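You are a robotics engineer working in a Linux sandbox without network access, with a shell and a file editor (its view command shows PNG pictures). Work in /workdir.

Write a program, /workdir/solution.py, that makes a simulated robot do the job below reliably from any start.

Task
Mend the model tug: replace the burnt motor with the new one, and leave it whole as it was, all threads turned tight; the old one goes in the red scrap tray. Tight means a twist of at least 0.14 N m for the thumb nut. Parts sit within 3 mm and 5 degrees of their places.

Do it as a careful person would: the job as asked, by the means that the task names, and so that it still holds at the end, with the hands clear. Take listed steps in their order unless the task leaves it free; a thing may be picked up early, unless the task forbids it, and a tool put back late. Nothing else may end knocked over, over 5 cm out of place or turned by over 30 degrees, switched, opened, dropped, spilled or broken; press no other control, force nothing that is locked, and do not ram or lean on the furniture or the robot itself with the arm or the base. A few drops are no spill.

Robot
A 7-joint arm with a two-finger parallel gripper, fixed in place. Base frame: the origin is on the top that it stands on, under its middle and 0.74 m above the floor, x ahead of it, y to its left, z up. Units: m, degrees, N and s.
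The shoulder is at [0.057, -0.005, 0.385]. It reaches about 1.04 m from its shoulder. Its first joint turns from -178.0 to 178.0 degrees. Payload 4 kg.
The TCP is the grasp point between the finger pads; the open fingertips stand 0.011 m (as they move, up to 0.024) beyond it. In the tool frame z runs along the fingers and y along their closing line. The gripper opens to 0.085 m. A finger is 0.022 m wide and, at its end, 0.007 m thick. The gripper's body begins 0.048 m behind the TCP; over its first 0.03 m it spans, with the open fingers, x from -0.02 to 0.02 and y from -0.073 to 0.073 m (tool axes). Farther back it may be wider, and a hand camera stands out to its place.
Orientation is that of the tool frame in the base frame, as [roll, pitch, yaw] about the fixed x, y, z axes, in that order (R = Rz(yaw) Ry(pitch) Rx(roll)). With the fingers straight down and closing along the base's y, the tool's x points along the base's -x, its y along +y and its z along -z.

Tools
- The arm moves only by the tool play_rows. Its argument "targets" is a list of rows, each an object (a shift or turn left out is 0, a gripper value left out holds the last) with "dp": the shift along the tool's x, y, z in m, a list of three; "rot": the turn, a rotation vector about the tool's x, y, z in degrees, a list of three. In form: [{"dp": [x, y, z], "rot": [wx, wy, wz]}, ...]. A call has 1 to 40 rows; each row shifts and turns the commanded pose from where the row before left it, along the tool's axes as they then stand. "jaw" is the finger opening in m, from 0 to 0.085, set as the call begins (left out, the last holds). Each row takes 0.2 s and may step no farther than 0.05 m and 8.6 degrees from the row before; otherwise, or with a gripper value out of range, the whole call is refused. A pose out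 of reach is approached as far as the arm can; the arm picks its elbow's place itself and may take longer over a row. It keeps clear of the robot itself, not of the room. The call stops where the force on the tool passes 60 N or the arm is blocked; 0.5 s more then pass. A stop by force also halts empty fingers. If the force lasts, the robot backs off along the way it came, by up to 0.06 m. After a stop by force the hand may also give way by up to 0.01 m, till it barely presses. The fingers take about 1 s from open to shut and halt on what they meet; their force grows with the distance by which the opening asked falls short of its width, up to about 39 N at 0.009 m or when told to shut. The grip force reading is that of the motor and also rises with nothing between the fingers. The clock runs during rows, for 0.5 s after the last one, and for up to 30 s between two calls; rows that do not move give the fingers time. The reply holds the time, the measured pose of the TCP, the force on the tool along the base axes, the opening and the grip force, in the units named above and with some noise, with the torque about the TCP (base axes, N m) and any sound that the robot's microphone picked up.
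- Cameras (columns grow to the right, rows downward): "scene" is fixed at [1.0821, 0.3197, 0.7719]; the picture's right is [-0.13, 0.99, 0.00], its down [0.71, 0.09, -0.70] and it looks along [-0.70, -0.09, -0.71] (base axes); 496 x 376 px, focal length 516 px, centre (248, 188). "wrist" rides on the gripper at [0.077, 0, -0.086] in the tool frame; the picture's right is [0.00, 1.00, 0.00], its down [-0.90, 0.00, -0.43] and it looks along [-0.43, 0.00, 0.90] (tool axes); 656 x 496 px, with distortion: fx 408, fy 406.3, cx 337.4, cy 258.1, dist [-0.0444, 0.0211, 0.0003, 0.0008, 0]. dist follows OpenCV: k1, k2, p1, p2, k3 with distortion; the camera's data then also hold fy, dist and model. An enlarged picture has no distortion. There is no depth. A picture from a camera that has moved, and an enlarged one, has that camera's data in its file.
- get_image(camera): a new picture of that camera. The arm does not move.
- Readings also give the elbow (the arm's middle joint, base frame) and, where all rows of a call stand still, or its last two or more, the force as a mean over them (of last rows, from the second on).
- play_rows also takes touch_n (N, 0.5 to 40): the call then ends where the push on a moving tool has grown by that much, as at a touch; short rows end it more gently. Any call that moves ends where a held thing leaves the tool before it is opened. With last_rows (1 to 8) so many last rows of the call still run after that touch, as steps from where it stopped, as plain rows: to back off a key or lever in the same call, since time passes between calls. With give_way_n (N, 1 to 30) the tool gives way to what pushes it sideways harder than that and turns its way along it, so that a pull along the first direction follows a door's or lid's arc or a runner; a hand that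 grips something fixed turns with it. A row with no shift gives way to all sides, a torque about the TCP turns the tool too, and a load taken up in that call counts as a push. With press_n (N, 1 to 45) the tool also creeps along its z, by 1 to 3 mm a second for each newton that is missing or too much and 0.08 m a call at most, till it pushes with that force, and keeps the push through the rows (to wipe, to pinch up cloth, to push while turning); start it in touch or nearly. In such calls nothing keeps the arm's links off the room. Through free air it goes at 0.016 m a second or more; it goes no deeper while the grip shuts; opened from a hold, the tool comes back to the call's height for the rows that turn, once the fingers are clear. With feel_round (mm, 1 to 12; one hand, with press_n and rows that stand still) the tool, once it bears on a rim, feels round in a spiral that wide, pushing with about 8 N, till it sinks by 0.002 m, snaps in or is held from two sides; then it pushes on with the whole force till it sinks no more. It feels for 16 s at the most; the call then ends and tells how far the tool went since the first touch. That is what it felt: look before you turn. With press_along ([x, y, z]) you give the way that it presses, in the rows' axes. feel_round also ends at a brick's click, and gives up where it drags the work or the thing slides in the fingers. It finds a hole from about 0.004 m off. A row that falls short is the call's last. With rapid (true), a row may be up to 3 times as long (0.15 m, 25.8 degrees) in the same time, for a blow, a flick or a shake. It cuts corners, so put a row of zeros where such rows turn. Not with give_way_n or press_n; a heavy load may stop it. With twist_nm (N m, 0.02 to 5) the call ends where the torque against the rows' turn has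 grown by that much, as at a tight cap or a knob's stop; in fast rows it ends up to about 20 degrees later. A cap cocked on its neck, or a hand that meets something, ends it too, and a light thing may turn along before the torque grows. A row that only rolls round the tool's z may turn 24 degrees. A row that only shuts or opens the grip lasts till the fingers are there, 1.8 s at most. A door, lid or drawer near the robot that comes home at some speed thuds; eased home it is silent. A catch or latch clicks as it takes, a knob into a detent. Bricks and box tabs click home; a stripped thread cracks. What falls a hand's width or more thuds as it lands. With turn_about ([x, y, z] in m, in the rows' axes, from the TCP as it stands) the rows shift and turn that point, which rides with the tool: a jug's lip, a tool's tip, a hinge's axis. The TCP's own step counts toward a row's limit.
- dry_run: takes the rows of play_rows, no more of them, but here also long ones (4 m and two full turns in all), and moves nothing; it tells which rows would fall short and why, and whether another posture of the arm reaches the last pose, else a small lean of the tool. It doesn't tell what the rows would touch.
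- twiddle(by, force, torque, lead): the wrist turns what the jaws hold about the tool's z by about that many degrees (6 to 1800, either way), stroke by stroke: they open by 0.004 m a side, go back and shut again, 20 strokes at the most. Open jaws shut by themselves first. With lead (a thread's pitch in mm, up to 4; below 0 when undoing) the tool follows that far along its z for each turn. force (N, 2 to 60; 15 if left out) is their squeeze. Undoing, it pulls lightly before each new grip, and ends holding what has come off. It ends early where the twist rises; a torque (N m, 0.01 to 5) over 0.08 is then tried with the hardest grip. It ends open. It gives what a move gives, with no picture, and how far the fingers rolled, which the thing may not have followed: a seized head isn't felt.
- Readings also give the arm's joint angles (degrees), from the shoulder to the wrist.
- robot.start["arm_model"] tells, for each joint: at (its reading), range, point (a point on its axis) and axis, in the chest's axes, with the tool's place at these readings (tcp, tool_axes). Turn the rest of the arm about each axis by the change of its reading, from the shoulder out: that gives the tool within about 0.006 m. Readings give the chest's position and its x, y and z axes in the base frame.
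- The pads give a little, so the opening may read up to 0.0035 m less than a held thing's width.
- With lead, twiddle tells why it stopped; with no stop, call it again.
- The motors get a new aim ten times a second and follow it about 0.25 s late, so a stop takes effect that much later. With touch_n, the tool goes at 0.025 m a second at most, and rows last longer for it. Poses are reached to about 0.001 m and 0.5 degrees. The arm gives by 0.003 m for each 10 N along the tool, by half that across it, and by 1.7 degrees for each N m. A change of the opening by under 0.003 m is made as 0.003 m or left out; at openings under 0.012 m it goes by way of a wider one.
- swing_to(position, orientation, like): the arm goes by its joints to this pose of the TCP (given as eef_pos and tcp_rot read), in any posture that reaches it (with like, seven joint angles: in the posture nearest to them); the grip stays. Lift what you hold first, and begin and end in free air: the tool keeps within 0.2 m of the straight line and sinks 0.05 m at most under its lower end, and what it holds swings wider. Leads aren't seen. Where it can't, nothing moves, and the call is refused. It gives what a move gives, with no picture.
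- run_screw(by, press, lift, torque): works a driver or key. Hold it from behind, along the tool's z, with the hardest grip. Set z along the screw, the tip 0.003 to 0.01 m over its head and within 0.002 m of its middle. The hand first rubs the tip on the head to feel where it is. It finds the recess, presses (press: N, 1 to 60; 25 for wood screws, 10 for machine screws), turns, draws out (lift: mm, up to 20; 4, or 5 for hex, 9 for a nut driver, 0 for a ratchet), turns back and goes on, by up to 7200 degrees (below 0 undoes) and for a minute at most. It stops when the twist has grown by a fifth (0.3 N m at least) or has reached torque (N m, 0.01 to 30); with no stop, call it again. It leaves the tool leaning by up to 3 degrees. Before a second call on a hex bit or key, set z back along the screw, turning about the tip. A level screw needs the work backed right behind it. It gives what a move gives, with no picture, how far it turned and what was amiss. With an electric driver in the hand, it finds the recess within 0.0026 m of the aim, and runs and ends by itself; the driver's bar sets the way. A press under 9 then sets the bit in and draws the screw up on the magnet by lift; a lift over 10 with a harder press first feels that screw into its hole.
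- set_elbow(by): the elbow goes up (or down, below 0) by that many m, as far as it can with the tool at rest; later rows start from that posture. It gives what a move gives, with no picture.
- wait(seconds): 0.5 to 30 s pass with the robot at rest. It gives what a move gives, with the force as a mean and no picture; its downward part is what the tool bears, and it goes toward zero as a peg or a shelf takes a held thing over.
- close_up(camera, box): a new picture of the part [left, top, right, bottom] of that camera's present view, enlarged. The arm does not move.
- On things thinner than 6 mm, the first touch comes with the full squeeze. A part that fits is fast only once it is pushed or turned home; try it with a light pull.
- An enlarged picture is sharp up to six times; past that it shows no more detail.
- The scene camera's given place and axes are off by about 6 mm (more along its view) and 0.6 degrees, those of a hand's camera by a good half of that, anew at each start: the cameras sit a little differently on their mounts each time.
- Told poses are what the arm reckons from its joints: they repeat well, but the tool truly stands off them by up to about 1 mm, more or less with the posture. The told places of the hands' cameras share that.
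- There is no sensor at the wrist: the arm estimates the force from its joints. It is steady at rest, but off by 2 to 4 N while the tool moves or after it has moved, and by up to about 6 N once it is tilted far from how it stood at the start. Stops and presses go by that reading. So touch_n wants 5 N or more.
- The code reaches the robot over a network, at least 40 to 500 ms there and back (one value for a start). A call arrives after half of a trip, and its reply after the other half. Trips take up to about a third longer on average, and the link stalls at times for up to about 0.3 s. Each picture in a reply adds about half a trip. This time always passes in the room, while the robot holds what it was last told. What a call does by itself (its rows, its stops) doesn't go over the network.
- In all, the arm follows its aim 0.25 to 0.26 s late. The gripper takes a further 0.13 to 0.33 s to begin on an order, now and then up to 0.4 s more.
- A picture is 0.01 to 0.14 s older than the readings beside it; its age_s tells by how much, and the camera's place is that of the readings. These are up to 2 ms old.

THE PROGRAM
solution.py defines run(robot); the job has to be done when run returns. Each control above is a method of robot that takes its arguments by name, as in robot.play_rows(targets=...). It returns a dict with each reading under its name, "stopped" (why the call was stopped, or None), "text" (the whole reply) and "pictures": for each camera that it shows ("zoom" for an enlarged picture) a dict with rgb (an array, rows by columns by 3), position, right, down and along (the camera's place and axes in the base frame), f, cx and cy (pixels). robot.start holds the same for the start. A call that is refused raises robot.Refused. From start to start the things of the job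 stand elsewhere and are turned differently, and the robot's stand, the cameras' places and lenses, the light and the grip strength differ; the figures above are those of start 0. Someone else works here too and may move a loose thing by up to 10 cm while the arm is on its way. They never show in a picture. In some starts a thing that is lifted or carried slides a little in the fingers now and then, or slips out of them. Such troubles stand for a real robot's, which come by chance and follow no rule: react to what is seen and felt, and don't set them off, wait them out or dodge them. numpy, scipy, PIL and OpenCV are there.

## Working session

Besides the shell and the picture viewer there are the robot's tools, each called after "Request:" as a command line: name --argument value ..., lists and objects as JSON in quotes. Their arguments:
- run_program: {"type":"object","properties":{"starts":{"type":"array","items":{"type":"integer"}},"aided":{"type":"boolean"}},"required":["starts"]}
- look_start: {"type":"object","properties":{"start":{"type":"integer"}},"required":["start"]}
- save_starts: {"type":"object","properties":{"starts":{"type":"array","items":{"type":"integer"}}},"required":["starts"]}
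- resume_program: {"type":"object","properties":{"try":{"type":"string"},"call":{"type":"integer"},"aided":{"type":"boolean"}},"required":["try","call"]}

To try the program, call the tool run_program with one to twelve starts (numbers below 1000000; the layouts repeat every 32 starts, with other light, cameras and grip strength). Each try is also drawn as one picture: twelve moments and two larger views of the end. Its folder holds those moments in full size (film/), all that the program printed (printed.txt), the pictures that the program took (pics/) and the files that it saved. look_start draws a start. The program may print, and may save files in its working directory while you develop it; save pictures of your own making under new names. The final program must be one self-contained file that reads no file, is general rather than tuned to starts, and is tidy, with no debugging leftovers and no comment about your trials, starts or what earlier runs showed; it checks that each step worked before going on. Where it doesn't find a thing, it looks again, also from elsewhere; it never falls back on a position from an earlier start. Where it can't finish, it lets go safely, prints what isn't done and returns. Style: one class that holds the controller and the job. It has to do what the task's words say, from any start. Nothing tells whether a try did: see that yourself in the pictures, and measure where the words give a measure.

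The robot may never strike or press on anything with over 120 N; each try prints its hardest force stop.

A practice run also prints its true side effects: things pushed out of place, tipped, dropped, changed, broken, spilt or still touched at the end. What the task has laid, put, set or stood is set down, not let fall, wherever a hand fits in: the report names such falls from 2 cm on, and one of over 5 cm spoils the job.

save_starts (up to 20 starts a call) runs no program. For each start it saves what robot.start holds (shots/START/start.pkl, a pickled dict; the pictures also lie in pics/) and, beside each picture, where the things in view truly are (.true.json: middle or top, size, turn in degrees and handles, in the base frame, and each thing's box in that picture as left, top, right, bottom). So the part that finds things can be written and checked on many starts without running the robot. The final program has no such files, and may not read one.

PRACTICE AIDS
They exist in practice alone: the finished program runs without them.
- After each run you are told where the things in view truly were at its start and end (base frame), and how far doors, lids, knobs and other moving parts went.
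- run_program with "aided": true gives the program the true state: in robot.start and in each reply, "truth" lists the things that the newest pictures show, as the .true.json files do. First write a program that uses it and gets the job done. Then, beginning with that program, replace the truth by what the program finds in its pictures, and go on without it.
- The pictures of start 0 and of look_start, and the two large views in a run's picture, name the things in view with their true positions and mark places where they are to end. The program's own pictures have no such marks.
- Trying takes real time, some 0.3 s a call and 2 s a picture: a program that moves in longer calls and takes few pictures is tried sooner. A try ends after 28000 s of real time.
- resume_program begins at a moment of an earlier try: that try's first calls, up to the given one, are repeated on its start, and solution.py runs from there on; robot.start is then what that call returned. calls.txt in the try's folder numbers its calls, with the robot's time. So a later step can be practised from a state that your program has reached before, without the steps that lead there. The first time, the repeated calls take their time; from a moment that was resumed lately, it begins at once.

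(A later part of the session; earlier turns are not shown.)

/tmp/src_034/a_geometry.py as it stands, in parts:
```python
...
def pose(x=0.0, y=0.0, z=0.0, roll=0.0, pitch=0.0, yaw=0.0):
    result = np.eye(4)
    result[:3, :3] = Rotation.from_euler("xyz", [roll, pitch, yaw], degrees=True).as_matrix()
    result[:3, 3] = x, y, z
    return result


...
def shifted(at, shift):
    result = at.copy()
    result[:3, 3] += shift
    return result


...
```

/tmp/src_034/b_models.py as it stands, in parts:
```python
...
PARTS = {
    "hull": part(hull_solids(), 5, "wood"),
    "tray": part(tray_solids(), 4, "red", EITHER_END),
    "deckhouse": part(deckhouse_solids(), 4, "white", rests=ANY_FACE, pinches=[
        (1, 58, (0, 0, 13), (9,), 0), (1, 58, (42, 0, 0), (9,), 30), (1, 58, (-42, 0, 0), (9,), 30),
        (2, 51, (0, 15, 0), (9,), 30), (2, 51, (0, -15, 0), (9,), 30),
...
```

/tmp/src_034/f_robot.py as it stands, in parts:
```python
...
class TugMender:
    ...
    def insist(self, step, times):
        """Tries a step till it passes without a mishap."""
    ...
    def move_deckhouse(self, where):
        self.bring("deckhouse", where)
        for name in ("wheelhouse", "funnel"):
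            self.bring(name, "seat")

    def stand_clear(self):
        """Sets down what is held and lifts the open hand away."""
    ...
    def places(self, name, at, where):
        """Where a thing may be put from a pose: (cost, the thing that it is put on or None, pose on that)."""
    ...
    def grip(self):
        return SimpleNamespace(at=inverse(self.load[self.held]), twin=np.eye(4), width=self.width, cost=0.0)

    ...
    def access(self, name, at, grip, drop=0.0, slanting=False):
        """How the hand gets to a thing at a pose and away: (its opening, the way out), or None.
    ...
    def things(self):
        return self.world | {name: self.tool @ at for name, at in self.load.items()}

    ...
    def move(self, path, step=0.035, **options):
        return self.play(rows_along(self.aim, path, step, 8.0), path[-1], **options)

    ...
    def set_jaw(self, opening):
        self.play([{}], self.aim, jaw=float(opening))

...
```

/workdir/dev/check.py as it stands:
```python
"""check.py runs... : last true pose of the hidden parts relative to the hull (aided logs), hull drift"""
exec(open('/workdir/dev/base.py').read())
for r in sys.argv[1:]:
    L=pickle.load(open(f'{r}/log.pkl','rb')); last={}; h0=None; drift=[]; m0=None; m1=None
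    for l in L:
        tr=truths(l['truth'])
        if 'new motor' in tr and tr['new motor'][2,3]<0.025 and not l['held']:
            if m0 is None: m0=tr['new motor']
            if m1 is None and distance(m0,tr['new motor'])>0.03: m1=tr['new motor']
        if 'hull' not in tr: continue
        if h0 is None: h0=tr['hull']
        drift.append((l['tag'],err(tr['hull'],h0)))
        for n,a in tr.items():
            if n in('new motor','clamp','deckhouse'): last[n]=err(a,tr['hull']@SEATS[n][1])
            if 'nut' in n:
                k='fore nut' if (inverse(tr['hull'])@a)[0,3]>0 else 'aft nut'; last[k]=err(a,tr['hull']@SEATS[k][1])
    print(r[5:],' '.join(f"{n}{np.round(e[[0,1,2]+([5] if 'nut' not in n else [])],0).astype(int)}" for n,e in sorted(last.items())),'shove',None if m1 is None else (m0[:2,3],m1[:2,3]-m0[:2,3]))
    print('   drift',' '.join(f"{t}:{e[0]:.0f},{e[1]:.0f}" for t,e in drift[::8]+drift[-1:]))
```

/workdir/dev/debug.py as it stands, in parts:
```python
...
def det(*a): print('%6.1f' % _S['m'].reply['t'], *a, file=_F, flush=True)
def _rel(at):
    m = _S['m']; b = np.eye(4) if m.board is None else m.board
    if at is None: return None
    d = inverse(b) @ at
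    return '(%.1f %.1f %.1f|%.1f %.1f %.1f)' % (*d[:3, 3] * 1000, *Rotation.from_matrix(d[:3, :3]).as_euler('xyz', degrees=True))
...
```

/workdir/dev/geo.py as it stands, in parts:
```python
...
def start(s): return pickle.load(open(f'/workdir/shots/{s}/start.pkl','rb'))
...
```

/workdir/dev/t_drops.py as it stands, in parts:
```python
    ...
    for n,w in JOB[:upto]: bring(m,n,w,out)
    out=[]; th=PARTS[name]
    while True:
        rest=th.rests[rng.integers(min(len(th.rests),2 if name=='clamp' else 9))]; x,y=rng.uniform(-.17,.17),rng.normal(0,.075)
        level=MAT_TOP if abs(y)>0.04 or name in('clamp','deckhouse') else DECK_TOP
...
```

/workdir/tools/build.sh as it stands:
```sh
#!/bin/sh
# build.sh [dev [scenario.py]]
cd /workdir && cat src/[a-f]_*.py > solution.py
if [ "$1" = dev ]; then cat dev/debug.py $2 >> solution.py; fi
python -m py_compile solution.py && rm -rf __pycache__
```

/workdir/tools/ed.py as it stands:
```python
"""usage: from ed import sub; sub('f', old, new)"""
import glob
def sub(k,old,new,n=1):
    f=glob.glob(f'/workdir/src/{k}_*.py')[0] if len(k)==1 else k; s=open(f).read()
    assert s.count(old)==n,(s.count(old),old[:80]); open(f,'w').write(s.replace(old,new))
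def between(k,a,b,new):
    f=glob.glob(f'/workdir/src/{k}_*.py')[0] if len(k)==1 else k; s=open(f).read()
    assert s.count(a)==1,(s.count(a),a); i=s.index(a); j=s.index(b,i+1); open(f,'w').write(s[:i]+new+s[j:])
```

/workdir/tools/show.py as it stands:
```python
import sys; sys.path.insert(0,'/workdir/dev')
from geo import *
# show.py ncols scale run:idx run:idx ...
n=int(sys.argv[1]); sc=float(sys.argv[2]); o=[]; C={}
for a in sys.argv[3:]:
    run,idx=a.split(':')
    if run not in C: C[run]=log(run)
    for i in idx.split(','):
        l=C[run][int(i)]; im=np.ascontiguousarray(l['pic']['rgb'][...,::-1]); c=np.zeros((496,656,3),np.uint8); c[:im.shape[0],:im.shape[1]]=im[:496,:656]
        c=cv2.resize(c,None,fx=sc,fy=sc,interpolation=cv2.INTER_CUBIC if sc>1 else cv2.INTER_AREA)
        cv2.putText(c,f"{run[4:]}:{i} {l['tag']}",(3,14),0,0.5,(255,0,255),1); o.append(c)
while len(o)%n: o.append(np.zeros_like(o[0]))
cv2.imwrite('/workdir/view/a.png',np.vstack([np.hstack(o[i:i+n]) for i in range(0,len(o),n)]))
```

```bash
cd /workdir
cp -r src /workdir/src_034; python dev/check.py runs/034_start* | grep -v drift | cut -c1-220; for r in 034_start155 030_start138; do grep -v "^ *[0-9.]* \(unreachable\|see_nut\)" runs/$r/detail.txt | grep -B6 -A16 "left the tool" | cut -c1-170 | head -30; echo; done
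```

```text
034_start131 aft nut[0 0 0] clamp[0 0 0 0] deckhouse[0 0 0 0] fore nut[0 0 0] new motor[0 0 0 0] shove None
034_start155 aft nut[0 0 0] clamp[0 0 0 1] deckhouse[1 0 0 0] fore nut[0 0 0] new motor[0 0 0 0] shove (array([0.05, 0.5 ]), array([-0.02, -0.07]))
034_start167 aft nut[0 0 0] clamp[-1  1  0  0] deckhouse[0 0 0 0] fore nut[0 0 0] new motor[0 0 0 0] shove (array([0.29, 0.38]), array([-0.06, -0.05]))
034_start177 aft nut[-1  0  0] clamp[ 0  0  0 -1] deckhouse[ 1 -1  0  0] fore nut[1 0 0] new motor[ 1  1  0 -1] shove None
034_start200 aft nut[0 0 0] clamp[ 1 -1  0  0] deckhouse[ 1 -1  0  0] fore nut[1 0 0] new motor[0 0 0 0] shove None
034_start206 aft nut[0 0 0] clamp[-1  1  0  1] deckhouse[-1  1  0  1] fore nut[0 1 0] new motor[0 0 0 1] shove (array([0.49, 0.14]), array([ 0.04, -0.04]))
034_start211 aft nut[0 0 0] clamp[ 0  0  0 -1] deckhouse[0 0 0 0] fore nut[0 0 0] new motor[0 0 0 0] shove None
034_start222 aft nut[0 0 0] clamp[-1  0  0  0] deckhouse[0 0 0 0] fore nut[0 0 0] new motor[0 0 0 0] shove None
 116.5 track #11 deckhouse (-0.5 -0.1 97.5|0.0 -0.0 -0.1)  -> [0.9096 (-0.1 0.1 97.5|0.0 -0.0 0.1)]  
 124.0 lower (-0.1 0.1 121.1|-180.0 -0.0 0.1) [10 10] -> -0.0007677 [0.6, -0.9, 0.1] 
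 128.8 track #12 deckhouse (-0.1 0.1 97.5|0.0 -0.0 0.1)  -> [0.6507 (0.3 -0.2 100.5|-0.0 -0.0 0.7)]  
 128.8 take_up deckhouse -> None  
 131.1 lift [0. 0. 0.] 14 -> False  
 131.1 pick deckhouse grip w58 c0 -> None  
 134.3 STOP stopped in row 6: the held thing left the tool; the commanded pose is now the measured one
 138.6 travel (-0.1 -139.9 80.7|-180.0 0.0 -15.9) !! InterruptedError('the deckhouse slipped out of the fingers')
 138.6 put deckhouse None (0.0 -140.0 35.5|0.0 0.0 -15.0) !! InterruptedError('the deckhouse slipped out of the fingers')
 141.9 travel (-0.2 -140.4 280.0|180.0 0.0 -23.7) 0.085 -> None j3 16 j5 -11 j6 68 j7 8 pred 0 
 141.9 seek [#13] deckhouse  [. (0.0 0.0 0.0|0.0 0.0 -0.0)] -> [[0.9127 (-8.0 -135.2 35.5|-0.0 0.0 -18.5)] [0.9045 (-8.2 -135.2 34.5|180.0 0.0 -18.5)] [0.9045 (-8.2 -135.
 151.9 travel (-8.0 -135.2 173.2|180.0 0.0 26.5) 0.085 -> None j3 4 j5 -4 j6 52 j7 53 pred 50 
 158.7 travel (-8.0 -135.2 173.2|180.0 0.0 -73.5) 0.085 -> None j3 29 j5 -26 j6 55 j7 -30 pred -50 
 158.7 seek [#14 #15] deckhouse  [. (-8.0 -135.2 35.5|-0.0 0.0 -18.5)] -> [[0.7665 (-8.2 -135.1 35.5|0.0 -0.0 -18.6)] [0.5281 (3.0 -238.6 35.5|0.0 -0.0 180.0)] [0.5184 (1
 158.7 seek [#15 #14] deckhouse  [. (-8.0 -135.2 35.5|-0.0 0.0 -18.5)] -> [[0.748 (-8.2 -135.0 34.5|-180.0 0.0 -18.6)] [0.748 (-8.2 -135.0 34.5|180.0 -0.0 161.4)] [0.5447
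 158.7 track #15 wheelhouse (24.1 -145.9 78.5|0.0 -0.0 -18.6)  -> [0.8657 (24.2 -146.0 78.5|0.0 -0.0 -18.9)]  
 158.7 track #14 funnel (-36.6 -125.5 81.0|0.0 -0.0 -18.6)  -> [0.08503 (-37.6 -126.2 81.0|0.0 -0.0 -18.6)]  
 158.7 locate deckhouse -> None  cpu23
 179.9 travel (-36.6 -125.5 280.0|180.0 0.0 -23.8) 0.085 -> None j3 19 j5 -12 j6 64 j7 10 pred 0 
 179.9 seek [#16] funnel  [. (0.0 0.0 0.0|0.0 0.0 -0.0)] -> [[0.5896 (-134.7 -142.0 23.7|0.5 90.0 0.0)] [0.3652 (-134.0 -141.7 30.1|180.0 -0.0 89.9)] [0.3475 (-136.3 285.
 186.0 travel (-134.7 -142.0 111.6|180.0 0.0 19.0) 0.085 -> None j3 7 j5 -9 j6 30 j7 59 pred 50 
 193.8 travel (-134.7 -142.0 111.6|180.0 0.0 -81.0) 0.085 -> None j3 29 j5 -36 j6 35 j7 -17 pred -50 
 193.8 seek [#17 #18] funnel  [. (-134.7 -142.0 23.7|0.5 90.0 0.0)] -> [[0.5265 (-135.0 -141.7 23.7|0.5 90.0 0.0)] [0.2789 (-142.6 -141.6 23.7|-179.3 90.0 0.0)] [0.1804 (

 104.8 track #11 deckhouse (-0.9 0.2 97.5|0.0 -0.0 -0.1)  -> [0.9609 (-0.3 0.4 97.5|0.0 -0.0 0.1)]  
 111.4 lower (-0.3 0.4 121.1|-180.0 -0.0 0.1) [10 10] -> -0.0002677 [0.5, 0.3, 1.3] 
 115.8 track #12 deckhouse (-0.3 0.4 97.5|0.0 -0.0 0.1)  -> [0.8594 (0.0 0.5 97.5|-0.0 -0.0 0.0)]  
 115.8 take_up deckhouse -> None  
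 117.8 lift [0. 0. 0.] 14 -> False  
 117.8 pick deckhouse grip w58 c0 -> None  
 119.0 STOP stopped in row 2: the held thing left the tool; the commanded pose is now the measured one
 123.1 travel (-0.5 -140.1 84.4|179.8 0.1 -14.6) !! InterruptedError('the deckhouse slipped out of the fingers')
 123.1 put deckhouse None (0.0 -140.0 35.5|0.0 0.0 -15.0) !! InterruptedError('the deckhouse slipped out of the fingers')
 125.7 travel (-0.4 0.8 280.0|180.0 0.0 -12.0) 0.085 -> None j7 -10 pred -0 
 125.7 seek [#13] deckhouse  [. (0.0 -0.0 0.0|0.0 0.0 0.0)] -> [[0.7331 (5.4 -0.2 97.5|-0.0 -0.0 -180.0)] [0.6921 (16.3 -1.9 123.9|-90.0 -0.0 -180.0)] [0.6894 (16.3 -1.9 
 141.8 travel (5.4 -0.2 235.2|180.0 0.0 38.0) 0.085 -> None j7 31 pred 50 
 145.8 travel (5.4 -0.2 235.2|180.0 0.0 -62.0) 0.085 -> None j7 -53 pred -50 
 145.8 seek [#14 #15] deckhouse  [. (5.4 -0.2 97.5|-0.0 -0.0 -180.0)] -> [[0.7323 (-0.3 -0.1 97.5|0.0 0.0 -0.0)] [0.4479 (-252.4 178.8 35.5|0.0 -0.0 -179.9)] [0.4448 (-25
 145.8 seek [#15 #14] deckhouse  [. (5.4 -0.2 97.5|-0.0 -0.0 -180.0)] -> [[0.09615 (179.7 291.7 38.9|90.0 0.0 -99.5)] [0.005613 (237.4 345.1 38.9|90.0 -0.0 -170.0)] [0.00
 145.8 track #14 new motor (-82.5 95.2 19.9|0.0 -0.0 -16.6)  -> [0.7762 (-82.3 95.0 19.9|0.0 -0.0 -16.2)]  
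 145.8 track #15 wheelhouse (33.7 -0.1 140.5|0.0 0.0 -0.0)  -> [0.8883 (33.8 -0.5 140.5|0.0 0.0 -0.1)]  
 145.8 track #15 funnel (-30.3 -0.1 143.0|0.0 0.0 -0.0)  -> [0.09978 (-23.6 -9.2 143.0|0.0 0.0 -0.0)]  
 145.8 locate deckhouse -> None  cpu30
 167.1 travel (-30.3 -0.1 280.0|180.0 0.0 -12.9) 0.085 -> None j7 -9 pred 0 
 167.1 seek [#16] funnel  [. (0.0 -0.0 0.0|0.0 0.0 0.0)] -> [[0.4663 (-87.4 4.5 85.7|168.6 90.0 0.0)] [0.3927 (-91.2 1.2 85.7|90.1 90.0 0.0)] [0.3159 (-91.2 6.0 85.7|-104
 172.4 travel (-87.4 4.5 173.6|180.0 0.0 35.9) 0.085 -> None j7 28 pred 50 
 177.6 travel (-87.4 4.5 173.6|180.0 0.0 -64.1) 0.085 -> None j7 -48 pred -50 
```

```bash
cd /workdir && for f in runs/02[36]_start*/detail.txt runs/03[04]_start*/detail.txt; do awk -v f=$f '/take_up/{t=$1; n=$3" "$4} /left the tool/{print f, n, "after", $1-t, "s", $6, $7} /put .*slipped/{print "   ",f,$0}' $f | cut -c1-150; done; ls -d runs/02[36]_start* runs/03[04]_start* | wc -l; for s in 1 2; do python dev/t_drops.py deckhouse $s 6 0 | cut -c1-330; done
```

```text
runs/026_start41/detail.txt clamp -> after 5.1 s 8: the
    runs/026_start41/detail.txt  407.9 put clamp None (-190.0 -120.0 14.1|0.0 0.0 0.0) !! InterruptedError('the clamp slipped out of the fingers')
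runs/030_start131/detail.txt aft nut after 7.5 s 25: the
    runs/030_start131/detail.txt  360.8 put aft nut hull (-509.1 180.8 79.0|0.0 0.0 59.8) !! InterruptedError('the aft nut slipped out of the fingers'
runs/030_start131/detail.txt burnt motor after 4.6 s 5: the
    runs/030_start131/detail.txt  468.4 put burnt motor tray (-509.5 94.8 23.9|0.0 0.0 -90.2) !! InterruptedError('the burnt motor slipped out of the 
runs/030_start138/detail.txt deckhouse -> after 3.2 s 2: the
    runs/030_start138/detail.txt  123.1 put deckhouse None (0.0 -140.0 35.5|0.0 0.0 -15.0) !! InterruptedError('the deckhouse slipped out of the finge
runs/030_start155/detail.txt fore nut after 3.6 s 2: the
    runs/030_start155/detail.txt  587.2 put fore nut hull (-497.0 103.7 116.0|0.0 0.0 179.9) !! InterruptedError('the fore nut slipped out of the fing
runs/034_start155/detail.txt deckhouse -> after 5.5 s 6: the
    runs/034_start155/detail.txt  138.6 put deckhouse None (0.0 -140.0 35.5|0.0 0.0 -15.0) !! InterruptedError('the deckhouse slipped out of the finge
30
15 (104 -124 73|90) yaw 144 deckh>(100 -130 36|0) w58 c30 t45/45 j53/32 | deckh>hull w58 c0 t0/0 j17/5
20 (134 -61 36|0) yaw -58 drag>(179 -114 36|0) t0 0s | deckh>hull w58 c0 t0/0 j-136/4
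15 (-98 -90 73|90) yaw 113 deckh>hull w58 c35 t64/26 j-155/-171
24 (105 91 39|90) yaw -74 drag>(105 126 39|90) t0 1s | STUCK 4s
27 (77 -185 39|90) yaw -109 STUCK 3s
18 (142 -71 73|90) yaw -90 deckh>hull w58 c30 t64/26 j16/-174
deckhouse 4 of 6 time [0.53 3.93 4.44]
26 (-10 -123 73|90) yaw 129 deckh>(-90 -150 36|0) w58 c30 t45/45 j88/17 | deckh>hull w58 c0 t0/0 j28/5
29 (-96 -140 39|90) yaw 104 drag>(-131 -147 39|90) t0 3s | STUCK 3s
16 (35 -137 39|90) yaw 97 STUCK 3s
5 (-136 -115 73|90) yaw -94 deckh>(-90 -140 36|0) w58 c30 t45/45 j14/83 | deckh>hull w58 c0 t0/0 j-138/5
26 (161 -44 73|90) yaw 48 deckh>(80 -140 73|90) w58 c30 t0/0 j-34/-26 | deckh>(80 -140 36|0) w58 c30 t32/58 j-20/40 | deckh>hull w58 c0 t0/0 j19/5
20 (108 -117 45|180) yaw -102 deckh>(90 -140 73|90) w58 c30 t45/45 j3/-69 | deckh>hull w58 c30 t64/26 j-114/-174
deckhouse 4 of 6 time [0.9  5.08 6.85]
```

```bash
cd /workdir && PYTHONPATH=tools python - <<'E'
from ed import *
sub('dev/t_drops.py',"    out=[]; th=PARTS[name]\n","    out=[]; th=PARTS[name]\n    if name=='deckhouse': m.world['funnel']=m.board@pose(.3,-.1,.03); m.world['wheelhouse']=m.board@pose(.3,-.17,.0275)\n")
E
for s in 1 2; do python dev/t_drops.py deckhouse $s 6 0 | cut -c1-330; done; python dev/t_drops.py wheelhouse 1 12 3 | cut -c1-330;  python dev/t_drops.py funnel 1 12 3 | cut -c1-330
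```

```text
15 (104 -124 73|90) yaw 144 deckh>(100 -140 36|0) w58 c0 t45/45 j52/6 | deckh>hull w58 c0 t0/0 j3/5
20 (134 -61 36|0) yaw -58 drag>(158 -127 36|0) t0 0s | deckh>hull w58 c0 t0/0 j-134/4
15 (-98 -90 73|90) yaw 113 deckh>hull w58 c35 t64/26 j-155/-171
24 (105 91 39|90) yaw -74 drag>(105 126 39|90) t0 1s | STUCK 4s
27 (77 -185 39|90) yaw -109 STUCK 4s
18 (142 -71 73|90) yaw -90 deckh>hull w58 c30 t64/26 j16/-174
deckhouse 4 of 6 time [0.42 4.31 4.86]
26 (-10 -123 73|90) yaw 129 deckh>hull w58 c0 t64/26 j98/4
29 (-96 -140 39|90) yaw 104 drag>(-131 -147 39|90) t0 4s | STUCK 4s
16 (35 -137 39|90) yaw 97 STUCK 4s
5 (-136 -115 73|90) yaw -94 deckh>hull w58 c0 t64/26 j-168/4
26 (161 -44 73|90) yaw 48 deckh>(80 -140 73|90) w58 c30 t0/0 j-34/-26 | deckh>(80 -140 36|0) w58 c30 t32/58 j-20/40 | deckh>hull w58 c0 t0/0 j19/5
20 (108 -117 45|180) yaw -102 deckh>(90 -140 73|90) w58 c30 t45/45 j3/-69 | deckh>hull w58 c30 t64/26 j-114/-174
deckhouse 4 of 6 time [0.72 5.56 7.49]
15 (48 -92 32|90) yaw -57 drag>(118 -92 32|90) t0 0s | wheel>(160 -100 32|90) w46 c0 t0/0 j-44/13 | wheel>(160 -100 28|0) w46 c5 t39/51 j20/-83 | wheel>deckhouse w46 c0 t0/0 j73/-83
6 (50 -74 33|90) yaw 31 drag>(119 -80 33|90) t0 0s | wheel>(160 -100 33|90) w44 c0 t0/0 j-47/-2 | wheel>(-170 -110 28|0) w44 c5 t39/51 j-2/-10 | wheel>deckhouse w44 c0 t0/0 j-17/7
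wheelhouse 12 of 12 time [0.28 0.75 1.16]
15 (-87 15 86|90) yaw 166 drag>(-93 -20 86|90) t0 5s | funne>(-150 -110 24|90) w27 c27 t15/0 j-92/-61 | funne>(-150 -110 30|0) w27 c17 t41/51 j-108/-75 | funne>deckhouse w27 c0 t0/0 j-3/-7
13 (77 -185 30|180) yaw -109 funne>(140 -100 30|180) w27 c0 t0/0 j9/3 3s | funne>(-140 -170 24|90) w27 c22 t39/51 j5/-32 3s | funne>(-140 -170 30|0) w27 c2 t39/51 j-79/-22 | funne>deckhouse w27 c0 t0/0 j-6/-2
funnel 12 of 12 time [ 2.17  8.48 10.08]
```

```bash
cd /workdir && python dev/mock.py "
m=mender(16); name='deckhouse'
for n,w in JOB[:1]: bring(m,n,w,[])
m.world['funnel']=m.board@pose(.3,-.1,.03); m.world['wheelhouse']=m.board@pose(.3,-.17,.0275)
at=resting(PARTS[name].form,m.board@pose(0.03,-.137,roll=90,yaw=7),MAT_TOP); m.world[name]=at
G=grips_for(name,at); print(len(G))
from collections import Counter
ok=[g for g in G if np.isfinite(strain(at@g.at,66)) and m.access(name,at,g,slanting=True)]
print(sorted(Counter((round(g.at[0,3]*100),round(180-lean(at@g.at))) for g in ok).items()))
P=m.places(name,at,'mat'); print(len(P),Counter((round(p[2,3]*1000)) for _,_,p in P))
ends=[p for _,_,p in P if p[2,3]>0.07]
c,d=placing_costs(name,ends,ok,np.zeros(len(ok)),False); print(np.isfinite(c).sum())
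k=0
for i,j in zip(*np.where(np.isfinite(c))):
    if m.fits(name,ends[i]) and m.access(name,ends[i],ok[j],d[i,j]):
        k+=1
        if k<4: print(rel(m,ends[i]),c[i,j],next(m.moves(name,ends[i],None,'more upright'),None) is not None)
    if k>30: break
print(k)
print([rel(m,m.placed(a,b)) for g,a,b in islice(m.moves(name,at,None,'mat','seat'),3)])
"
```

```text
456
[((-7, 39), 2), ((-7, 45), 2), ((-7, 51), 2), ((-7, 58), 1), ((-7, 64), 2), ((-6, 0), 2), ((-6, 8), 2), ((-6, 16), 4), ((-6, 24), 4), ((-6, 32), 4), ((-6, 39), 4), ((-6, 45), 4), ((-6, 51), 4), ((-6, 58), 2), ((-6, 64), 1), ((-5, 0), 2), ((-5, 8), 6), ((-5, 16), 4), ((-5, 24), 2), ((-5, 32), 2), ((-5, 39), 1), ((-1, 8), 4), ((-1, 16), 2), ((-1, 24), 2), ((-1, 32), 4), ((-1, 39), 4), ((-1, 45), 4), ((-1, 51), 6), ((-1, 58), 2), ((0, 0), 12), ((0, 8), 16), ((0, 16), 16), ((0, 24), 14), ((0, 32), 4), ((0, 39), 2), ((0, 45), 2), ((1, 8), 4), ((1, 16), 4), ((1, 24), 4), ((1, 32), 4), ((4, 32), 2), ((4, 39), 1), ((5, 0), 2), ((5, 8), 6), ((5, 16), 4), ((5, 24), 6), ((5, 32), 4), ((5, 39), 2), ((5, 45), 2), ((6, 0), 4), ((6, 8), 6), ((6, 16), 8), ((6, 24), 4)]
576 Counter({39: 192, 73: 192, 36: 96, 45: 96})
4553
(30 -140 73|90) 64.2732789131077 True
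(30 -140 73|90) 64.35657666971875 True
(30 -140 73|90) 58.86448577140646 True
31
[]
```

```bash
cd /workdir && PYTHONPATH=tools python - <<'E'
from ed import *
between('f','''        dead_ends = set()
''','''    def grip(self):''','''        faces, dead_ends = np.array(poses)[:, 2, :3], np.zeros(len(poses), bool)
        pairs = (divmod(flat, len(grips)) for flat in np.argsort(costs, None)[:np.isfinite(costs).sum()])
        for goal, index in islice(((goal, index) for goal, index in pairs
                                   if not dead_ends[goal] and can_pick(index) and can_stay(goal)), 2000):
            grip, (_, parent, place) = grips[index], places[goal]
            if self.access(name, poses[goal] @ inverse(grip.twin), grip, drops[goal, index]):
                if leads_on(goal):
                    yield grip, parent, place @ inverse(grip.twin)
                else:
                    dead_ends[goal], same_face = True, faces @ faces[goal] > 0.9
                    dead_ends |= same_face & (dead_ends[same_face].sum() >= 40)

''')
E
for s in 1 2; do python dev/t_drops.py deckhouse $s 6 2 | cut -c1-330; done; python dev/t_drops.py clamp 1 20 3 | cut -c1-330; python dev/t_drops.py "new motor" 1 20 3 | cut -c1-330
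```

```text
24 (105 91 39|90) yaw -74 drag>(105 126 39|90) t0 1s | deckh>(90 -130 73|90) w51 c30 t45/45 j11/-69 2s | deckh>hull w58 c0 t64/26 j0/3
deckhouse 6 of 6 time [0.41 2.83 3.22]
16 (35 -137 39|90) yaw 97 deckh>(-50 -140 73|90) w51 c40 t45/45 j64/57 3s | deckh>(-50 -140 36|0) w58 c0 t39/51 j-7/39 | deckh>hull w58 c0 t0/0 j20/18
26 (161 -44 73|90) yaw 48 deckh>(80 -140 73|90) w58 c30 t0/0 j-34/-26 | deckh>(80 -140 36|0) w58 c30 t32/58 j-20/40 | deckh>hull w58 c0 t0/0 j19/5
deckhouse 6 of 6 time [0.73 3.   3.26]
27 (134 -61 14|180) yaw 122 drag>(195 -96 14|180) t0 0s | clamp>(-160 -110 60|90) w44 c14 t39/51 j61/93 | clamp>(-170 -130 14|0) w44 c5 t45/45 j-29/-77 | clamp>hull w44 c0 t0/0 j-43/9
24 (-81 79 14|180) yaw -52 drag>(-141 114 14|180) t0 1s | clamp>(-190 -70 60|90) w44 c13 t32/58 j-162/-77 | clamp>(-200 -80 14|0) w44 c5 t45/45 j-152/-15 | clamp>hull w44 c0 t0/0 j-25/4
5 (142 -71 14|180) yaw 90 clamp>(180 -110 14|180) w44 c25 t0/0 j11/-1 | clamp>(160 -110 60|90) w44 c14 t39/51 j-2/-68 | clamp>(170 -110 14|0) w44 c5 t45/45 j69/95 | clamp>hull w44 c0 t0/0 j74/5
29 (-119 -87 14|180) yaw 55 drag>(-188 -99 14|180) t0 0s | clamp>(-190 -100 60|90) w44 c14 t39/51 j-4/90 | clamp>(-190 -100 14|0) w44 c5 t45/45 j-152/-9 | clamp>hull w44 c0 t0/0 j-15/9
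14 (-161 92 14|180) yaw 44 clamp>(-190 -90 14|180) w44 c0 t0/0 j-45/-11 | clamp>(-190 -90 60|90) w44 c14 t45/45 j-6/-100 | clamp>(-200 -110 14|0) w44 c5 t45/45 j-33/-94 | clamp>hull w44 c0 t0/0 j-52/12
14 (-121 56 14|180) yaw 9 STUCK 1s
clamp 19 of 20 time [0.61 0.86 1.18]
18 (88 -63 22|90) yaw 60 drag>(149 -98 22|90) t0 1s | new m>(160 -100 22|90) w20 c30 t0/0 j-18/-4 3s | new m>(100 120 20|0) w51 c31 t45/45 j-74/-35 | new m>hull w24 c0 t0/0 j67/4
new motor 20 of 20 time [1.39 3.58 8.73]
```

```bash
cd /workdir && cat > dev/sc_house.py <<'E'
def scenario(m):
    """lets the deckhouse fall on its way off and on"""
    rng=np.random.default_rng(int(abs(sum(m.robot.start['joint angles']))*10)+int(m.robot.start['pictures']['scene']['rgb'].sum()%1000)+SEED)
    state={}; move=m.move
    def move2(path,step=0.035,**o):
        if 'armed' in state and m.held and len(path)>1:
            share=state.pop('armed'); a=m.aim; k=int(share*len(path)); 
            mid=shifted(path[k],(a[:3,3]+share*(path[-1][:3,3]-a[:3,3]))-path[k][:3,3])
            move([mid],step); det('DROP',m.held,_rel(m.things()[m.held])); print('drop at',_rel(m.things()[m.held])); w=m.width
            move([mid],step,jaw=min(0.085,w+0.012)); m.robot.wait(seconds=0.5); m.set_jaw(0.0)
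        return move(path,step,**o)
    m.move=move2
    m.insist(m.survey,4)
    try:
        for where in ('aside','seat'):
            state['armed']=rng.uniform(0.03,0.97); t=m.reply['t']
            m.insist(lambda:m.move_deckhouse(where),4); print(where,'ok %.0fs'%(m.reply['t']-t))
    except RuntimeError as e: print('FAIL',e)
    m.stand_clear()
SEED=0
E
tools/build.sh dev dev/sc_house.py
```

```text
(no output)
```

Request:
run_program --starts '[0,1,2,4,5,7]' --aided true

```text
start 0: the program ran to its end; ended at 853 s after 537 calls; force stops 0; side effects: none; picture: runs/035_start0/film.png
truly, at the start (base frame, m): new motor middle [0.313, 0.251, 0.02], turned -167.0 degrees; tug deckhouse middle [0.462, 0.26, 0.102], turned 45.0 degrees; tug wheelhouse middle [0.486, 0.284, 0.143], turned 45.0 degrees; yellow funnel middle [0.44, 0.238, 0.143], turned 45.0 degrees; tug tray top [0.592, 0.461, 0.014], turned 45.0 degrees; tug hull middle [0.462, 0.26, 0.062], turned 45.0 degrees; tug repair board middle [0.483, 0.238, 0.005], turned 45.0 degrees
truly, at the end (base frame, m): new motor middle [0.313, 0.251, 0.02], turned -167.0 degrees; blue motor clamp middle [0.462, 0.26, 0.099], turned 45.0 degrees; tug deckhouse middle [0.546, 0.177, 0.04], turned 31.0 degrees; tug wheelhouse middle [0.575, 0.194, 0.081], turned 31.0 degrees; yellow funnel middle [0.52, 0.161, 0.081], turned 31.0 degrees; thumb nut middle [0.443, 0.222, 0.11], turned 45.0 degrees; thumb nut middle [0.481, 0.297, 0.11], turned 45.0 degrees; tug tray top [0.592, 0.461, 0.014], turned 45.0 degrees; blue tray middle [-0.129, -0.204, 0.013], turned 45.0 degrees
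drop at (0.3 -117.5 160.3|0.1 0.2 -15.0)
Trying again: the deckhouse slipped out of the fingers.
FAIL the funnel is nowhere to be seen
t 852.7 pics 110

start 1: the program ran to its end; ended at 1584 s after 768 calls; force stops 0; side effects: none; picture: runs/035_start1/film.png
truly, at the start (base frame, m): new motor middle [0.319, -0.109, 0.02], turned -37.0 degrees; tug deckhouse middle [0.51, -0.143, 0.102], turned 0.0 degrees; tug wheelhouse middle [0.544, -0.143, 0.143], turned 0.0 degrees; yellow funnel middle [0.48, -0.143, 0.143], turned 0.0 degrees; tug tray top [0.745, -0.093, 0.014], turned 0.0 degrees; leaflet middle [0.545, 0.121, 0.133], turned 0.0 degrees
truly, at the end (base frame, m): new motor middle [0.319, -0.109, 0.02], turned -37.0 degrees; blue motor clamp middle [0.51, -0.143, 0.099], turned 0.0 degrees; tug deckhouse middle [0.509, -0.265, 0.04], turned -15.0 degrees; tug wheelhouse middle [0.542, -0.274, 0.081], turned -15.0 degrees; yellow funnel middle [0.48, -0.257, 0.081], turned -15.0 degrees; thumb nut middle [0.47, -0.156, 0.11], turned 0.0 degrees; thumb nut middle [0.55, -0.13, 0.11], turned 0.0 degrees; tug tray top [0.745, -0.093, 0.014], turned 0.0 degrees
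drop at (-2.1 -121.9 156.6|-0.1 -0.1 -15.1)
Trying again: the deckhouse slipped out of the fingers.
FAIL the funnel is nowhere to be seen
t 1583.8 pics 178

start 2: the program ran to its end; ended at 609 s after 299 calls; force stops 0; side effects: tug funnel on the floor; picture: runs/035_start2/film.png
truly, at the start (base frame, m): new motor middle [0.155, -0.288, 0.02], turned 82.0 degrees; tug deckhouse middle [0.057, -0.51, 0.102], turned -90.0 degrees; tug wheelhouse middle [0.057, -0.544, 0.143], turned -90.0 degrees; yellow funnel middle [0.057, -0.48, 0.143], turned -90.0 degrees; tug tray top [0.107, -0.745, 0.014], turned -90.0 degrees; tug hull middle [0.057, -0.51, 0.062], turned -90.0 degrees; tug repair board middle [0.027, -0.51, 0.005], turned -90.0 degrees
truly, at the end (base frame, m): new motor middle [0.155, -0.288, 0.02], turned 82.0 degrees; blue motor clamp middle [0.057, -0.51, 0.099], turned -90.0 degrees; tug deckhouse middle [-0.035, -0.507, 0.04], turned -92.0 degrees; tug wheelhouse middle [-0.089, -0.647, 0.028], turned 131.0 degrees; yellow funnel middle [-1.081, -0.213, -0.727], turned -127.0 degrees; thumb nut middle [0.044, -0.47, 0.11], turned -90.0 degrees; thumb nut middle [0.07, -0.55, 0.11], turned -90.0 degrees; tug tray top [0.107, -0.745, 0.014], turned -90.0 degrees
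drop at (-0.6 -97.0 157.4|0.3 -0.0 -12.3)
Trying again: the deckhouse slipped out of the fingers.
FAIL the funnel is nowhere to be seen
t 608.6 pics 71

start 4: the program ran to its end; ended at 1606 s after 702 calls; force stops 0; side effects: tug bridge on the floor; tug funnel on the floor; picture: runs/035_start4/film.png
truly, at the start (base frame, m): new motor middle [0.281, -0.174, 0.02], turned 24.0 degrees; tug deckhouse middle [0.51, -0.143, 0.102], turned 0.0 degrees; tug wheelhouse middle [0.544, -0.143, 0.143], turned 0.0 degrees; yellow funnel middle [0.48, -0.143, 0.143], turned 0.0 degrees; tug tray top [0.745, -0.093, 0.014], turned 0.0 degrees; leaflet middle [0.559, 0.166, 0.133], turned -9.0 degrees; tug hull middle [0.51, -0.143, 0.062], turned 0.0 degrees; tug repair board middle [0.51, -0.173, 0.005], turned 0.0 degrees; red scrap tray middle [0.745, -0.093, 0.021], turned 0.0 degrees
truly, at the end (base frame, m): new motor middle [0.281, -0.174, 0.02], turned 24.0 degrees; blue motor clamp middle [0.51, -0.143, 0.099], turned 0.0 degrees; tug deckhouse middle [0.464, -0.281, 0.074], turned -96.0 degrees; thumb nut middle [0.47, -0.156, 0.11], turned 0.0 degrees; thumb nut middle [0.55, -0.13, 0.11], turned 0.0 degrees; tug tray top [0.745, -0.093, 0.014], turned 0.0 degrees; red scrap tray middle [0.745, -0.093, 0.021], turned 0.0 degrees; leaflet middle [0.559, 0.166, 0.133], turned -9.0 degrees; tug hull middle [0.51, -0.143, 0.062], turned 0.0 degrees
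drop at (-1.1 -44.1 156.5|0.0 0.1 -5.8)
Trying again: the deckhouse slipped out of the fingers.
Trying again: the funnel is not where it was.
FAIL the funnel is nowhere to be seen
t 1606.0 pics 165

start 5: the program ran to its end; ended at 702 s after 407 calls; force stops 0; side effects: none; picture: runs/035_start5/film.png
truly, at the start (base frame, m): new motor middle [0.277, -0.115, 0.02], turned 117.0 degrees; tug deckhouse middle [0.51, -0.043, 0.102], turned 0.0 degrees; tug wheelhouse middle [0.544, -0.043, 0.143], turned 0.0 degrees; yellow funnel middle [0.48, -0.043, 0.143], turned 0.0 degrees; tug tray top [0.745, 0.007, 0.014], turned 0.0 degrees; leaflet middle [0.508, 0.25, 0.133], turned 1.0 degrees; tug hull middle [0.51, -0.043, 0.062], turned 0.0 degrees; tug repair board middle [0.51, -0.073, 0.005], turned 0.0 degrees
truly, at the end (base frame, m): new motor middle [0.277, -0.115, 0.02], turned 117.0 degrees; blue motor clamp middle [0.51, -0.044, 0.099], turned 0.0 degrees; tug deckhouse middle [0.51, -0.06, 0.116], turned 14.0 degrees; tug wheelhouse middle [0.555, -0.122, 0.031], turned -146.0 degrees; yellow funnel middle [0.519, -0.164, 0.03], turned 29.0 degrees; tug tray top [0.745, 0.006, 0.014], turned 0.0 degrees; red scrap tray middle [0.745, 0.006, 0.021], turned 0.0 degrees
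drop at (0.8 -15.1 155.0|0.3 -0.2 -2.5)
Trying again: the deckhouse slipped out of the fingers.
FAIL the funnel is nowhere to be seen
t 702.1 pics 87

start 7: the program ran to its end; ended at 1034 s after 606 calls; force stops 0; side effects: none; picture: runs/035_start7/film.png
truly, at the start (base frame, m): new motor middle [0.285, 0.375, 0.02], turned 41.0 degrees; tug deckhouse middle [0.391, 0.33, 0.102], turned 45.0 degrees; tug wheelhouse middle [0.415, 0.354, 0.143], turned 45.0 degrees; yellow funnel middle [0.37, 0.309, 0.143], turned 45.0 degrees; tug tray top [0.522, 0.532, 0.014], turned 45.0 degrees; tug hull middle [0.391, 0.33, 0.062], turned 45.0 degrees; tug repair board middle [0.412, 0.309, 0.005], turned 45.0 degrees; red scrap tray middle [0.522, 0.532, 0.021], turned 45.0 degrees
truly, at the end (base frame, m): new motor middle [0.285, 0.375, 0.02], turned 41.0 degrees; blue motor clamp middle [0.391, 0.33, 0.099], turned 45.0 degrees; tug deckhouse middle [0.471, 0.25, 0.04], turned 30.0 degrees; tug wheelhouse middle [0.5, 0.267, 0.081], turned 30.0 degrees; yellow funnel middle [0.445, 0.235, 0.081], turned 30.0 degrees; thumb nut middle [0.372, 0.293, 0.11], turned 45.0 degrees; thumb nut middle [0.41, 0.368, 0.11], turned 45.0 degrees; tug tray top [0.522, 0.532, 0.014], turned 45.0 degrees
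drop at (-0.1 -112.4 157.7|0.0 -0.0 -14.9)
Trying again: the deckhouse slipped out of the fingers.
FAIL the funnel is nowhere to be seen
t 1033.9 pics 132
```

```bash
cd /workdir; for s in 0 1 7; do grep -v "^ *[0-9.]* \(unreachable\|travel\|SHORT\|lower\)" runs/035_start$s/detail.txt | grep -A13 "DROP" | cut -c1-215 | tail -11; echo; done
```

```text
 149.6 seek [#14 #15] deckhouse  [. (0.5 -118.4 35.5|-0.0 0.0 166.2)] -> [[0.6757 (0.1 -117.7 35.5|-0.0 -0.0 166.1)] [0.6394 (0.1 -117.7 34.5|-180.0 0.0 -13.9)] [0.6391 (0.1 -117.7 34.5|180.0 -0.0 166.1)]]  cpu9
 149.6 seek [#15 #14] deckhouse  [. (0.5 -118.4 35.5|-0.0 0.0 166.2)] -> [[0.5159 (-32.2 -238.5 35.5|0.0 -0.0 179.9)] [0.4798 (-77.9 -235.1 38.9|90.0 0.0 -0.1)] [0.4772 (-77.9 -235.1 38.9|-90.0 -0.0 179.9)]]  cpu10
 149.6 track #15 clamp (-0.5 0.2 99.0|0.0 -0.0 -0.1)  -> [0.889 (-0.8 -0.1 99.0|-0.0 -0.0 -0.1)]  
 149.6 track #15 fore nut (39.5 13.1 110.0|0.0 -0.0 -0.1)  -> [0.8206 (39.2 12.3 110.0|0.0 -0.0 -0.1)]  
 149.6 track #14 aft nut (-40.5 -12.8 110.0|0.0 -0.0 -0.1)  -> [0.7827 (-40.7 -12.6 110.0|-0.0 -0.0 -0.1)]  
 149.6 track #15 wheelhouse (-32.9 -109.6 78.5|-0.0 -0.0 166.1)  -> [0.3341 (-34.2 -122.8 78.5|-0.0 -0.0 166.3)]  
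 149.6 track #15 funnel (29.2 -124.9 81.0|-0.0 -0.0 166.1)  -> [0.02973 (28.3 -124.8 81.0|-0.0 -0.0 166.1)]  
 149.6 locate deckhouse -> None  cpu28
 174.2 seek [#16] wheelhouse  [. (0.0 0.0 0.0|0.0 0.0 0.0)] -> [[0.437 (-70.0 -37.0 93.8|90.0 -0.0 179.8)] [0.437 (-70.0 -37.0 93.8|-90.0 0.0 -0.2)] [0.4206 (30.3 -48.0 94.8|-83.0 -90.0 0.0)]]  cpu8
 192.2 seek [#17 #18] wheelhouse  [. (-70.0 -37.0 93.8|90.0 -0.0 179.8)] -> [[0.264 (-10.2 -23.0 97.8|89.7 90.0 0.0)] [0.2622 (-10.2 -23.0 97.8|90.3 -90.0 0.0)] [0.1305 (-9.0 50.3 97.7|-12.9 86.5 -13.3)]]  cpu4
 192.2 seek [#18 #17] wheelhouse  [. (-70.0 -37.0 93.8|90.0 -0.0 179.8)] -> [[0.2902 (1.7 -47.5 97.8|-90.1 90.0 0.0)] [0.2874 (16.4 -47.5 97.8|-90.0 -90.0 0.0)] [0.2533 (-29.1 -45.4 97.8|91.0 90.0 0.0)]]  cpu5

 159.0 seek [#14 #15] deckhouse  [. (-0.8 -121.9 35.5|-0.0 -0.0 164.6)] -> [[0.6692 (-0.4 -121.6 35.5|-0.0 -0.0 164.6)] [0.6512 (-0.4 -121.6 35.5|0.0 0.0 -15.4)] [0.08456 (-186.3 -262.9 35.5|0.0 -0.0 -0.9)]]  cpu9
 159.0 seek [#15 #14] deckhouse  [. (-0.8 -121.9 35.5|-0.0 -0.0 164.6)] -> [[0.52 (28.7 -235.4 38.9|-90.0 0.0 -179.9)] [0.5168 (26.9 -238.8 35.5|-0.0 0.0 -179.9)] [0.5167 (28.7 -235.4 38.9|90.0 -0.0 0.1)]]  cpu9
 159.0 track #15 clamp (-0.5 -0.2 99.0|0.0 0.0 -0.1)  -> [0.8816 (0.1 -0.2 99.0|0.0 0.0 -0.1)]  
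 159.0 track #15 wheelhouse (-33.2 -112.6 78.5|-0.0 -0.0 164.6)  -> [0.3265 (-25.8 -125.5 78.5|-0.0 -0.0 164.6)]  
 159.0 track #15 funnel (28.5 -129.6 81.0|-0.0 -0.0 164.6)  -> [0.03743 (29.1 -130.4 81.0|-0.0 -0.0 164.6)]  
 159.0 locate deckhouse -> None  cpu26
 182.3 seek [#16] wheelhouse  [. (-0.0 0.0 0.0|0.0 0.0 -0.0)] -> [[0.4486 (-70.0 -39.2 96.3|84.0 -8.6 -177.1)] [0.4486 (-70.0 -39.2 96.3|-84.0 8.6 2.9)] [0.429 (76.5 -33.7 93.8|-90.0 -0.0 0.8)]]  cpu8
 200.3 seek [#17 #18] wheelhouse  [. (-70.0 -39.2 96.3|84.0 -8.6 -177.1)] -> [[0.2282 (-3.7 -19.8 125.8|89.9 -90.0 0.0)] [0.2269 (-3.7 -19.8 125.8|90.1 90.0 0.0)] [0.2179 (-8.5 -25.5 94.8|85.0 90.0 0.0)]]  cpu5
 200.3 seek [#18 #17] wheelhouse  [. (-70.0 -39.2 96.3|84.0 -8.6 -177.1)] -> [[0.2863 (-30.3 -46.9 94.8|-89.9 90.0 0.0)] [0.2863 (-30.3 -46.9 94.8|-90.1 -90.0 0.0)] [0.2654 (49.4 -47.4 96.8|-90.0 0.0 0.6)]]  cpu4
 212.9 seek [#19] wheelhouse  [. (-0.0 0.0 0.0|0.0 0.0 -0.0)] -> [[0.4367 (-76.1 -34.5 97.9|56.7 -84.0 34.6)] [0.4308 (-76.1 -34.3 94.8|90.1 90.0 0.0)] [0.426 (-71.4 -32.1 93.8|90.0 -0.0 0.1)]]  cpu4
 226.0 seek [#20 #21] wheelhouse  [. (5.1 -43.0 93.8|90.0 -0.0 179.8)] -> [[0.3406 (-39.2 45.3 89.5|0.0 -0.0 -179.1)] [0.3398 (-39.2 45.3 89.5|-0.0 0.0 0.9)] [0.3328 (-36.0 -39.2 93.8|-90.0 -0.0 -0.0)]]  cpu7

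 147.9 seek [#14 #15] deckhouse  [. (0.2 -112.8 35.5|0.0 0.0 164.9)] -> [[0.3758 (2.7 -118.8 38.9|-90.0 -0.0 164.6)] [0.309 (-198.6 -234.4 38.9|-90.0 0.0 -0.1)] [0.2999 (3.3 -115.3 38.9|-90.0 -0.0 -13.1)]]  cpu12
 147.9 seek [#15 #14] deckhouse  [. (0.2 -112.8 35.5|0.0 0.0 164.9)] -> [[0.1731 (-54.0 166.5 44.5|-180.0 0.0 0.2)] [0.1731 (-54.0 166.5 44.5|180.0 -0.0 -179.8)] [0.08951 (2.8 47.4 134.7|-179.0 0.1 -180.0)]]  cpu9
 174.4 seek [#16] deckhouse  [. (0.0 -0.0 0.0|0.0 0.0 0.0)] -> [[0.6249 (-0.4 -112.6 35.5|-0.0 -0.0 164.9)] [0.6113 (-0.4 -112.6 35.5|0.0 0.0 -15.1)] [0.6078 (12.7 179.0 35.5|-0.0 0.0 -0.0)]]  cpu11
 196.3 seek [#17 #18] deckhouse  [. (12.7 179.0 35.5|-0.0 0.0 -0.0)] -> [[0.3415 (82.0 203.9 38.9|-90.0 -0.0 -179.9)] [0.3252 (82.1 203.9 38.9|90.0 0.0 0.1)] [0.3203 (145.7 203.1 38.9|90.0 0.0 -4.0)]]  cpu10
 196.3 seek [#18 #17] deckhouse  [. (12.7 179.0 35.5|-0.0 0.0 -0.0)] -> [[0.3138 (-66.1 235.2 35.5|0.0 0.0 -2.7)] [0.3015 (-46.2 227.2 44.5|-180.0 0.0 176.2)] [0.3003 (-97.4 177.5 73.4|-90.1 -90.0 0.0)]]  cpu11
 222.2 seek [#19] deckhouse  [. (0.0 -0.0 0.0|0.0 0.0 0.0)] -> [[0.736 (-0.1 -112.9 35.5|-0.0 -0.0 164.8)] [0.6187 (0.0 -110.8 34.4|6.9 1.1 -15.4)] [0.4937 (1.8 -112.7 39.5|-177.4 -4.3 -15.6)]]  cpu7
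 231.6 seek [#20] deckhouse  [. (0.0 -0.0 0.0|0.0 0.0 0.0)] -> [[0.3801 (-243.9 -235.1 38.9|90.0 -0.0 0.1)] [0.3801 (-243.9 -235.1 38.9|-90.0 0.0 -179.9)] [0.3685 (-238.1 -228.7 44.5|-180.0 0.0 -179.9)]]  cpu15
 248.6 seek [#21] deckhouse  [. (0.0 -0.0 0.0|0.0 0.0 0.0)] -> [[0.647 (13.8 -181.9 44.5|-180.0 0.0 -105.1)] [0.647 (13.8 -181.9 44.5|180.0 -0.0 74.9)] [0.3584 (-2.8 -189.6 73.4|105.4 90.0 0.0)]]  cpu12
 269.7 seek [#22 #23] deckhouse  [. (13.8 -181.9 44.5|-180.0 0.0 -105.1)] -> [[0.7271 (-0.0 -113.0 35.5|-0.0 -0.0 164.8)] [0.7101 (-0.0 -113.0 35.5|0.0 0.0 -15.2)] [0.3543 (5.6 -116.1 44.5|-180.0 0.0 164.9)]]  cpu11
 269.7 seek [#23 #22] deckhouse  [. (13.8 -181.9 44.5|-180.0 0.0 -105.1)] -> [[0.7271 (-0.0 -113.0 35.5|-0.0 -0.0 164.8)] [0.7101 (-0.0 -113.0 35.5|0.0 0.0 -15.2)] [0.6761 (-0.1 -112.9 34.5|-180.0 0.0 -15.3)]]  cpu1
 269.7 track #23 wheelhouse (-32.8 -104.0 78.5|-0.0 -0.0 164.8)  -> [0.147 (-41.5 -93.4 78.5|-0.0 -0.0 164.2)]  
```

```bash
cd /workdir && grep "seek\|locate" runs/035_start2/detail.txt | sed -n 5,16p | cut -c1-150; python tools/show.py 3 0.8 035_start0:14,15 035_start2:13,14,15 035_start5:14
```

```text
  52.4 seek [#5] tray  [. (-0.0 0.0 0.0|0.0 0.0 0.0)] -> [[0.8137 (235.3 49.5 -0.0|0.0 -0.0 180.0)] [0.8133 (235.3 49.5 -0.0|0.0 0.0 180.0)] [0.8133 (
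  68.2 seek [#6 #7] tray  [. (235.3 49.5 -0.0|0.0 -0.0 180.0)] -> [[0.7481 (235.2 50.1 0.0|0.0 -0.0 180.0)] [0.7481 (235.2 50.1 0.0|0.0 -0.0 180.0)] [
  68.2 seek [#7 #6] tray  [. (235.3 49.5 -0.0|0.0 -0.0 180.0)] -> [[0.6932 (235.2 48.9 0.0|-0.0 -0.0 -180.0)] [0.6931 (235.2 48.9 0.0|-0.0 -0.0 -180.0
  68.2 locate tray -> None  cpu10
  81.0 seek [#8] new motor  [. (-0.0 0.0 0.0|0.0 0.0 0.0)] -> [[0.8411 (-226.4 100.1 19.9|-0.0 0.0 172.0)] [0.7113 (-225.6 101.3 21.8|90.0 0.0 170.5)]
 100.8 seek [#9 #10] new motor  [. (-226.4 100.1 19.9|-0.0 0.0 172.0)] -> [[0.8086 (-226.7 99.7 19.9|-0.0 -0.0 171.9)] [0.4734 (-226.5 101.2 21.8|90.0
 100.8 seek [#10 #9] new motor  [. (-226.4 100.1 19.9|-0.0 0.0 172.0)] -> [[0.8086 (-226.7 99.7 19.9|-0.0 -0.0 171.9)] [0.5328 (-225.9 99.7 21.8|90.0 
 100.8 locate new motor -> None  cpu18
 146.7 seek [#13] deckhouse  [. (-0.0 0.0 0.0|0.0 0.0 0.0)] -> [[0.9309 (-3.1 -92.1 35.5|0.0 0.0 -1.6)] [0.916 (-3.2 -92.1 35.5|0.0 0.0 178.4)] [0.519
 165.3 seek [#14 #15] deckhouse  [. (-3.1 -92.1 35.5|0.0 0.0 -1.6)] -> [[0.8357 (-3.3 -91.7 35.5|0.0 -0.0 -1.7)] [0.4941 (-3.6 -93.2 38.9|90.0 0.0 -1.
 165.3 seek [#15 #14] deckhouse  [. (-3.1 -92.1 35.5|0.0 0.0 -1.6)] -> [[0.8357 (-3.3 -91.7 35.5|0.0 -0.0 -1.7)] [0.6321 (3.7 -92.0 35.5|-0.0 -0.0 178
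 165.3 locate deckhouse -> None  cpu32
```

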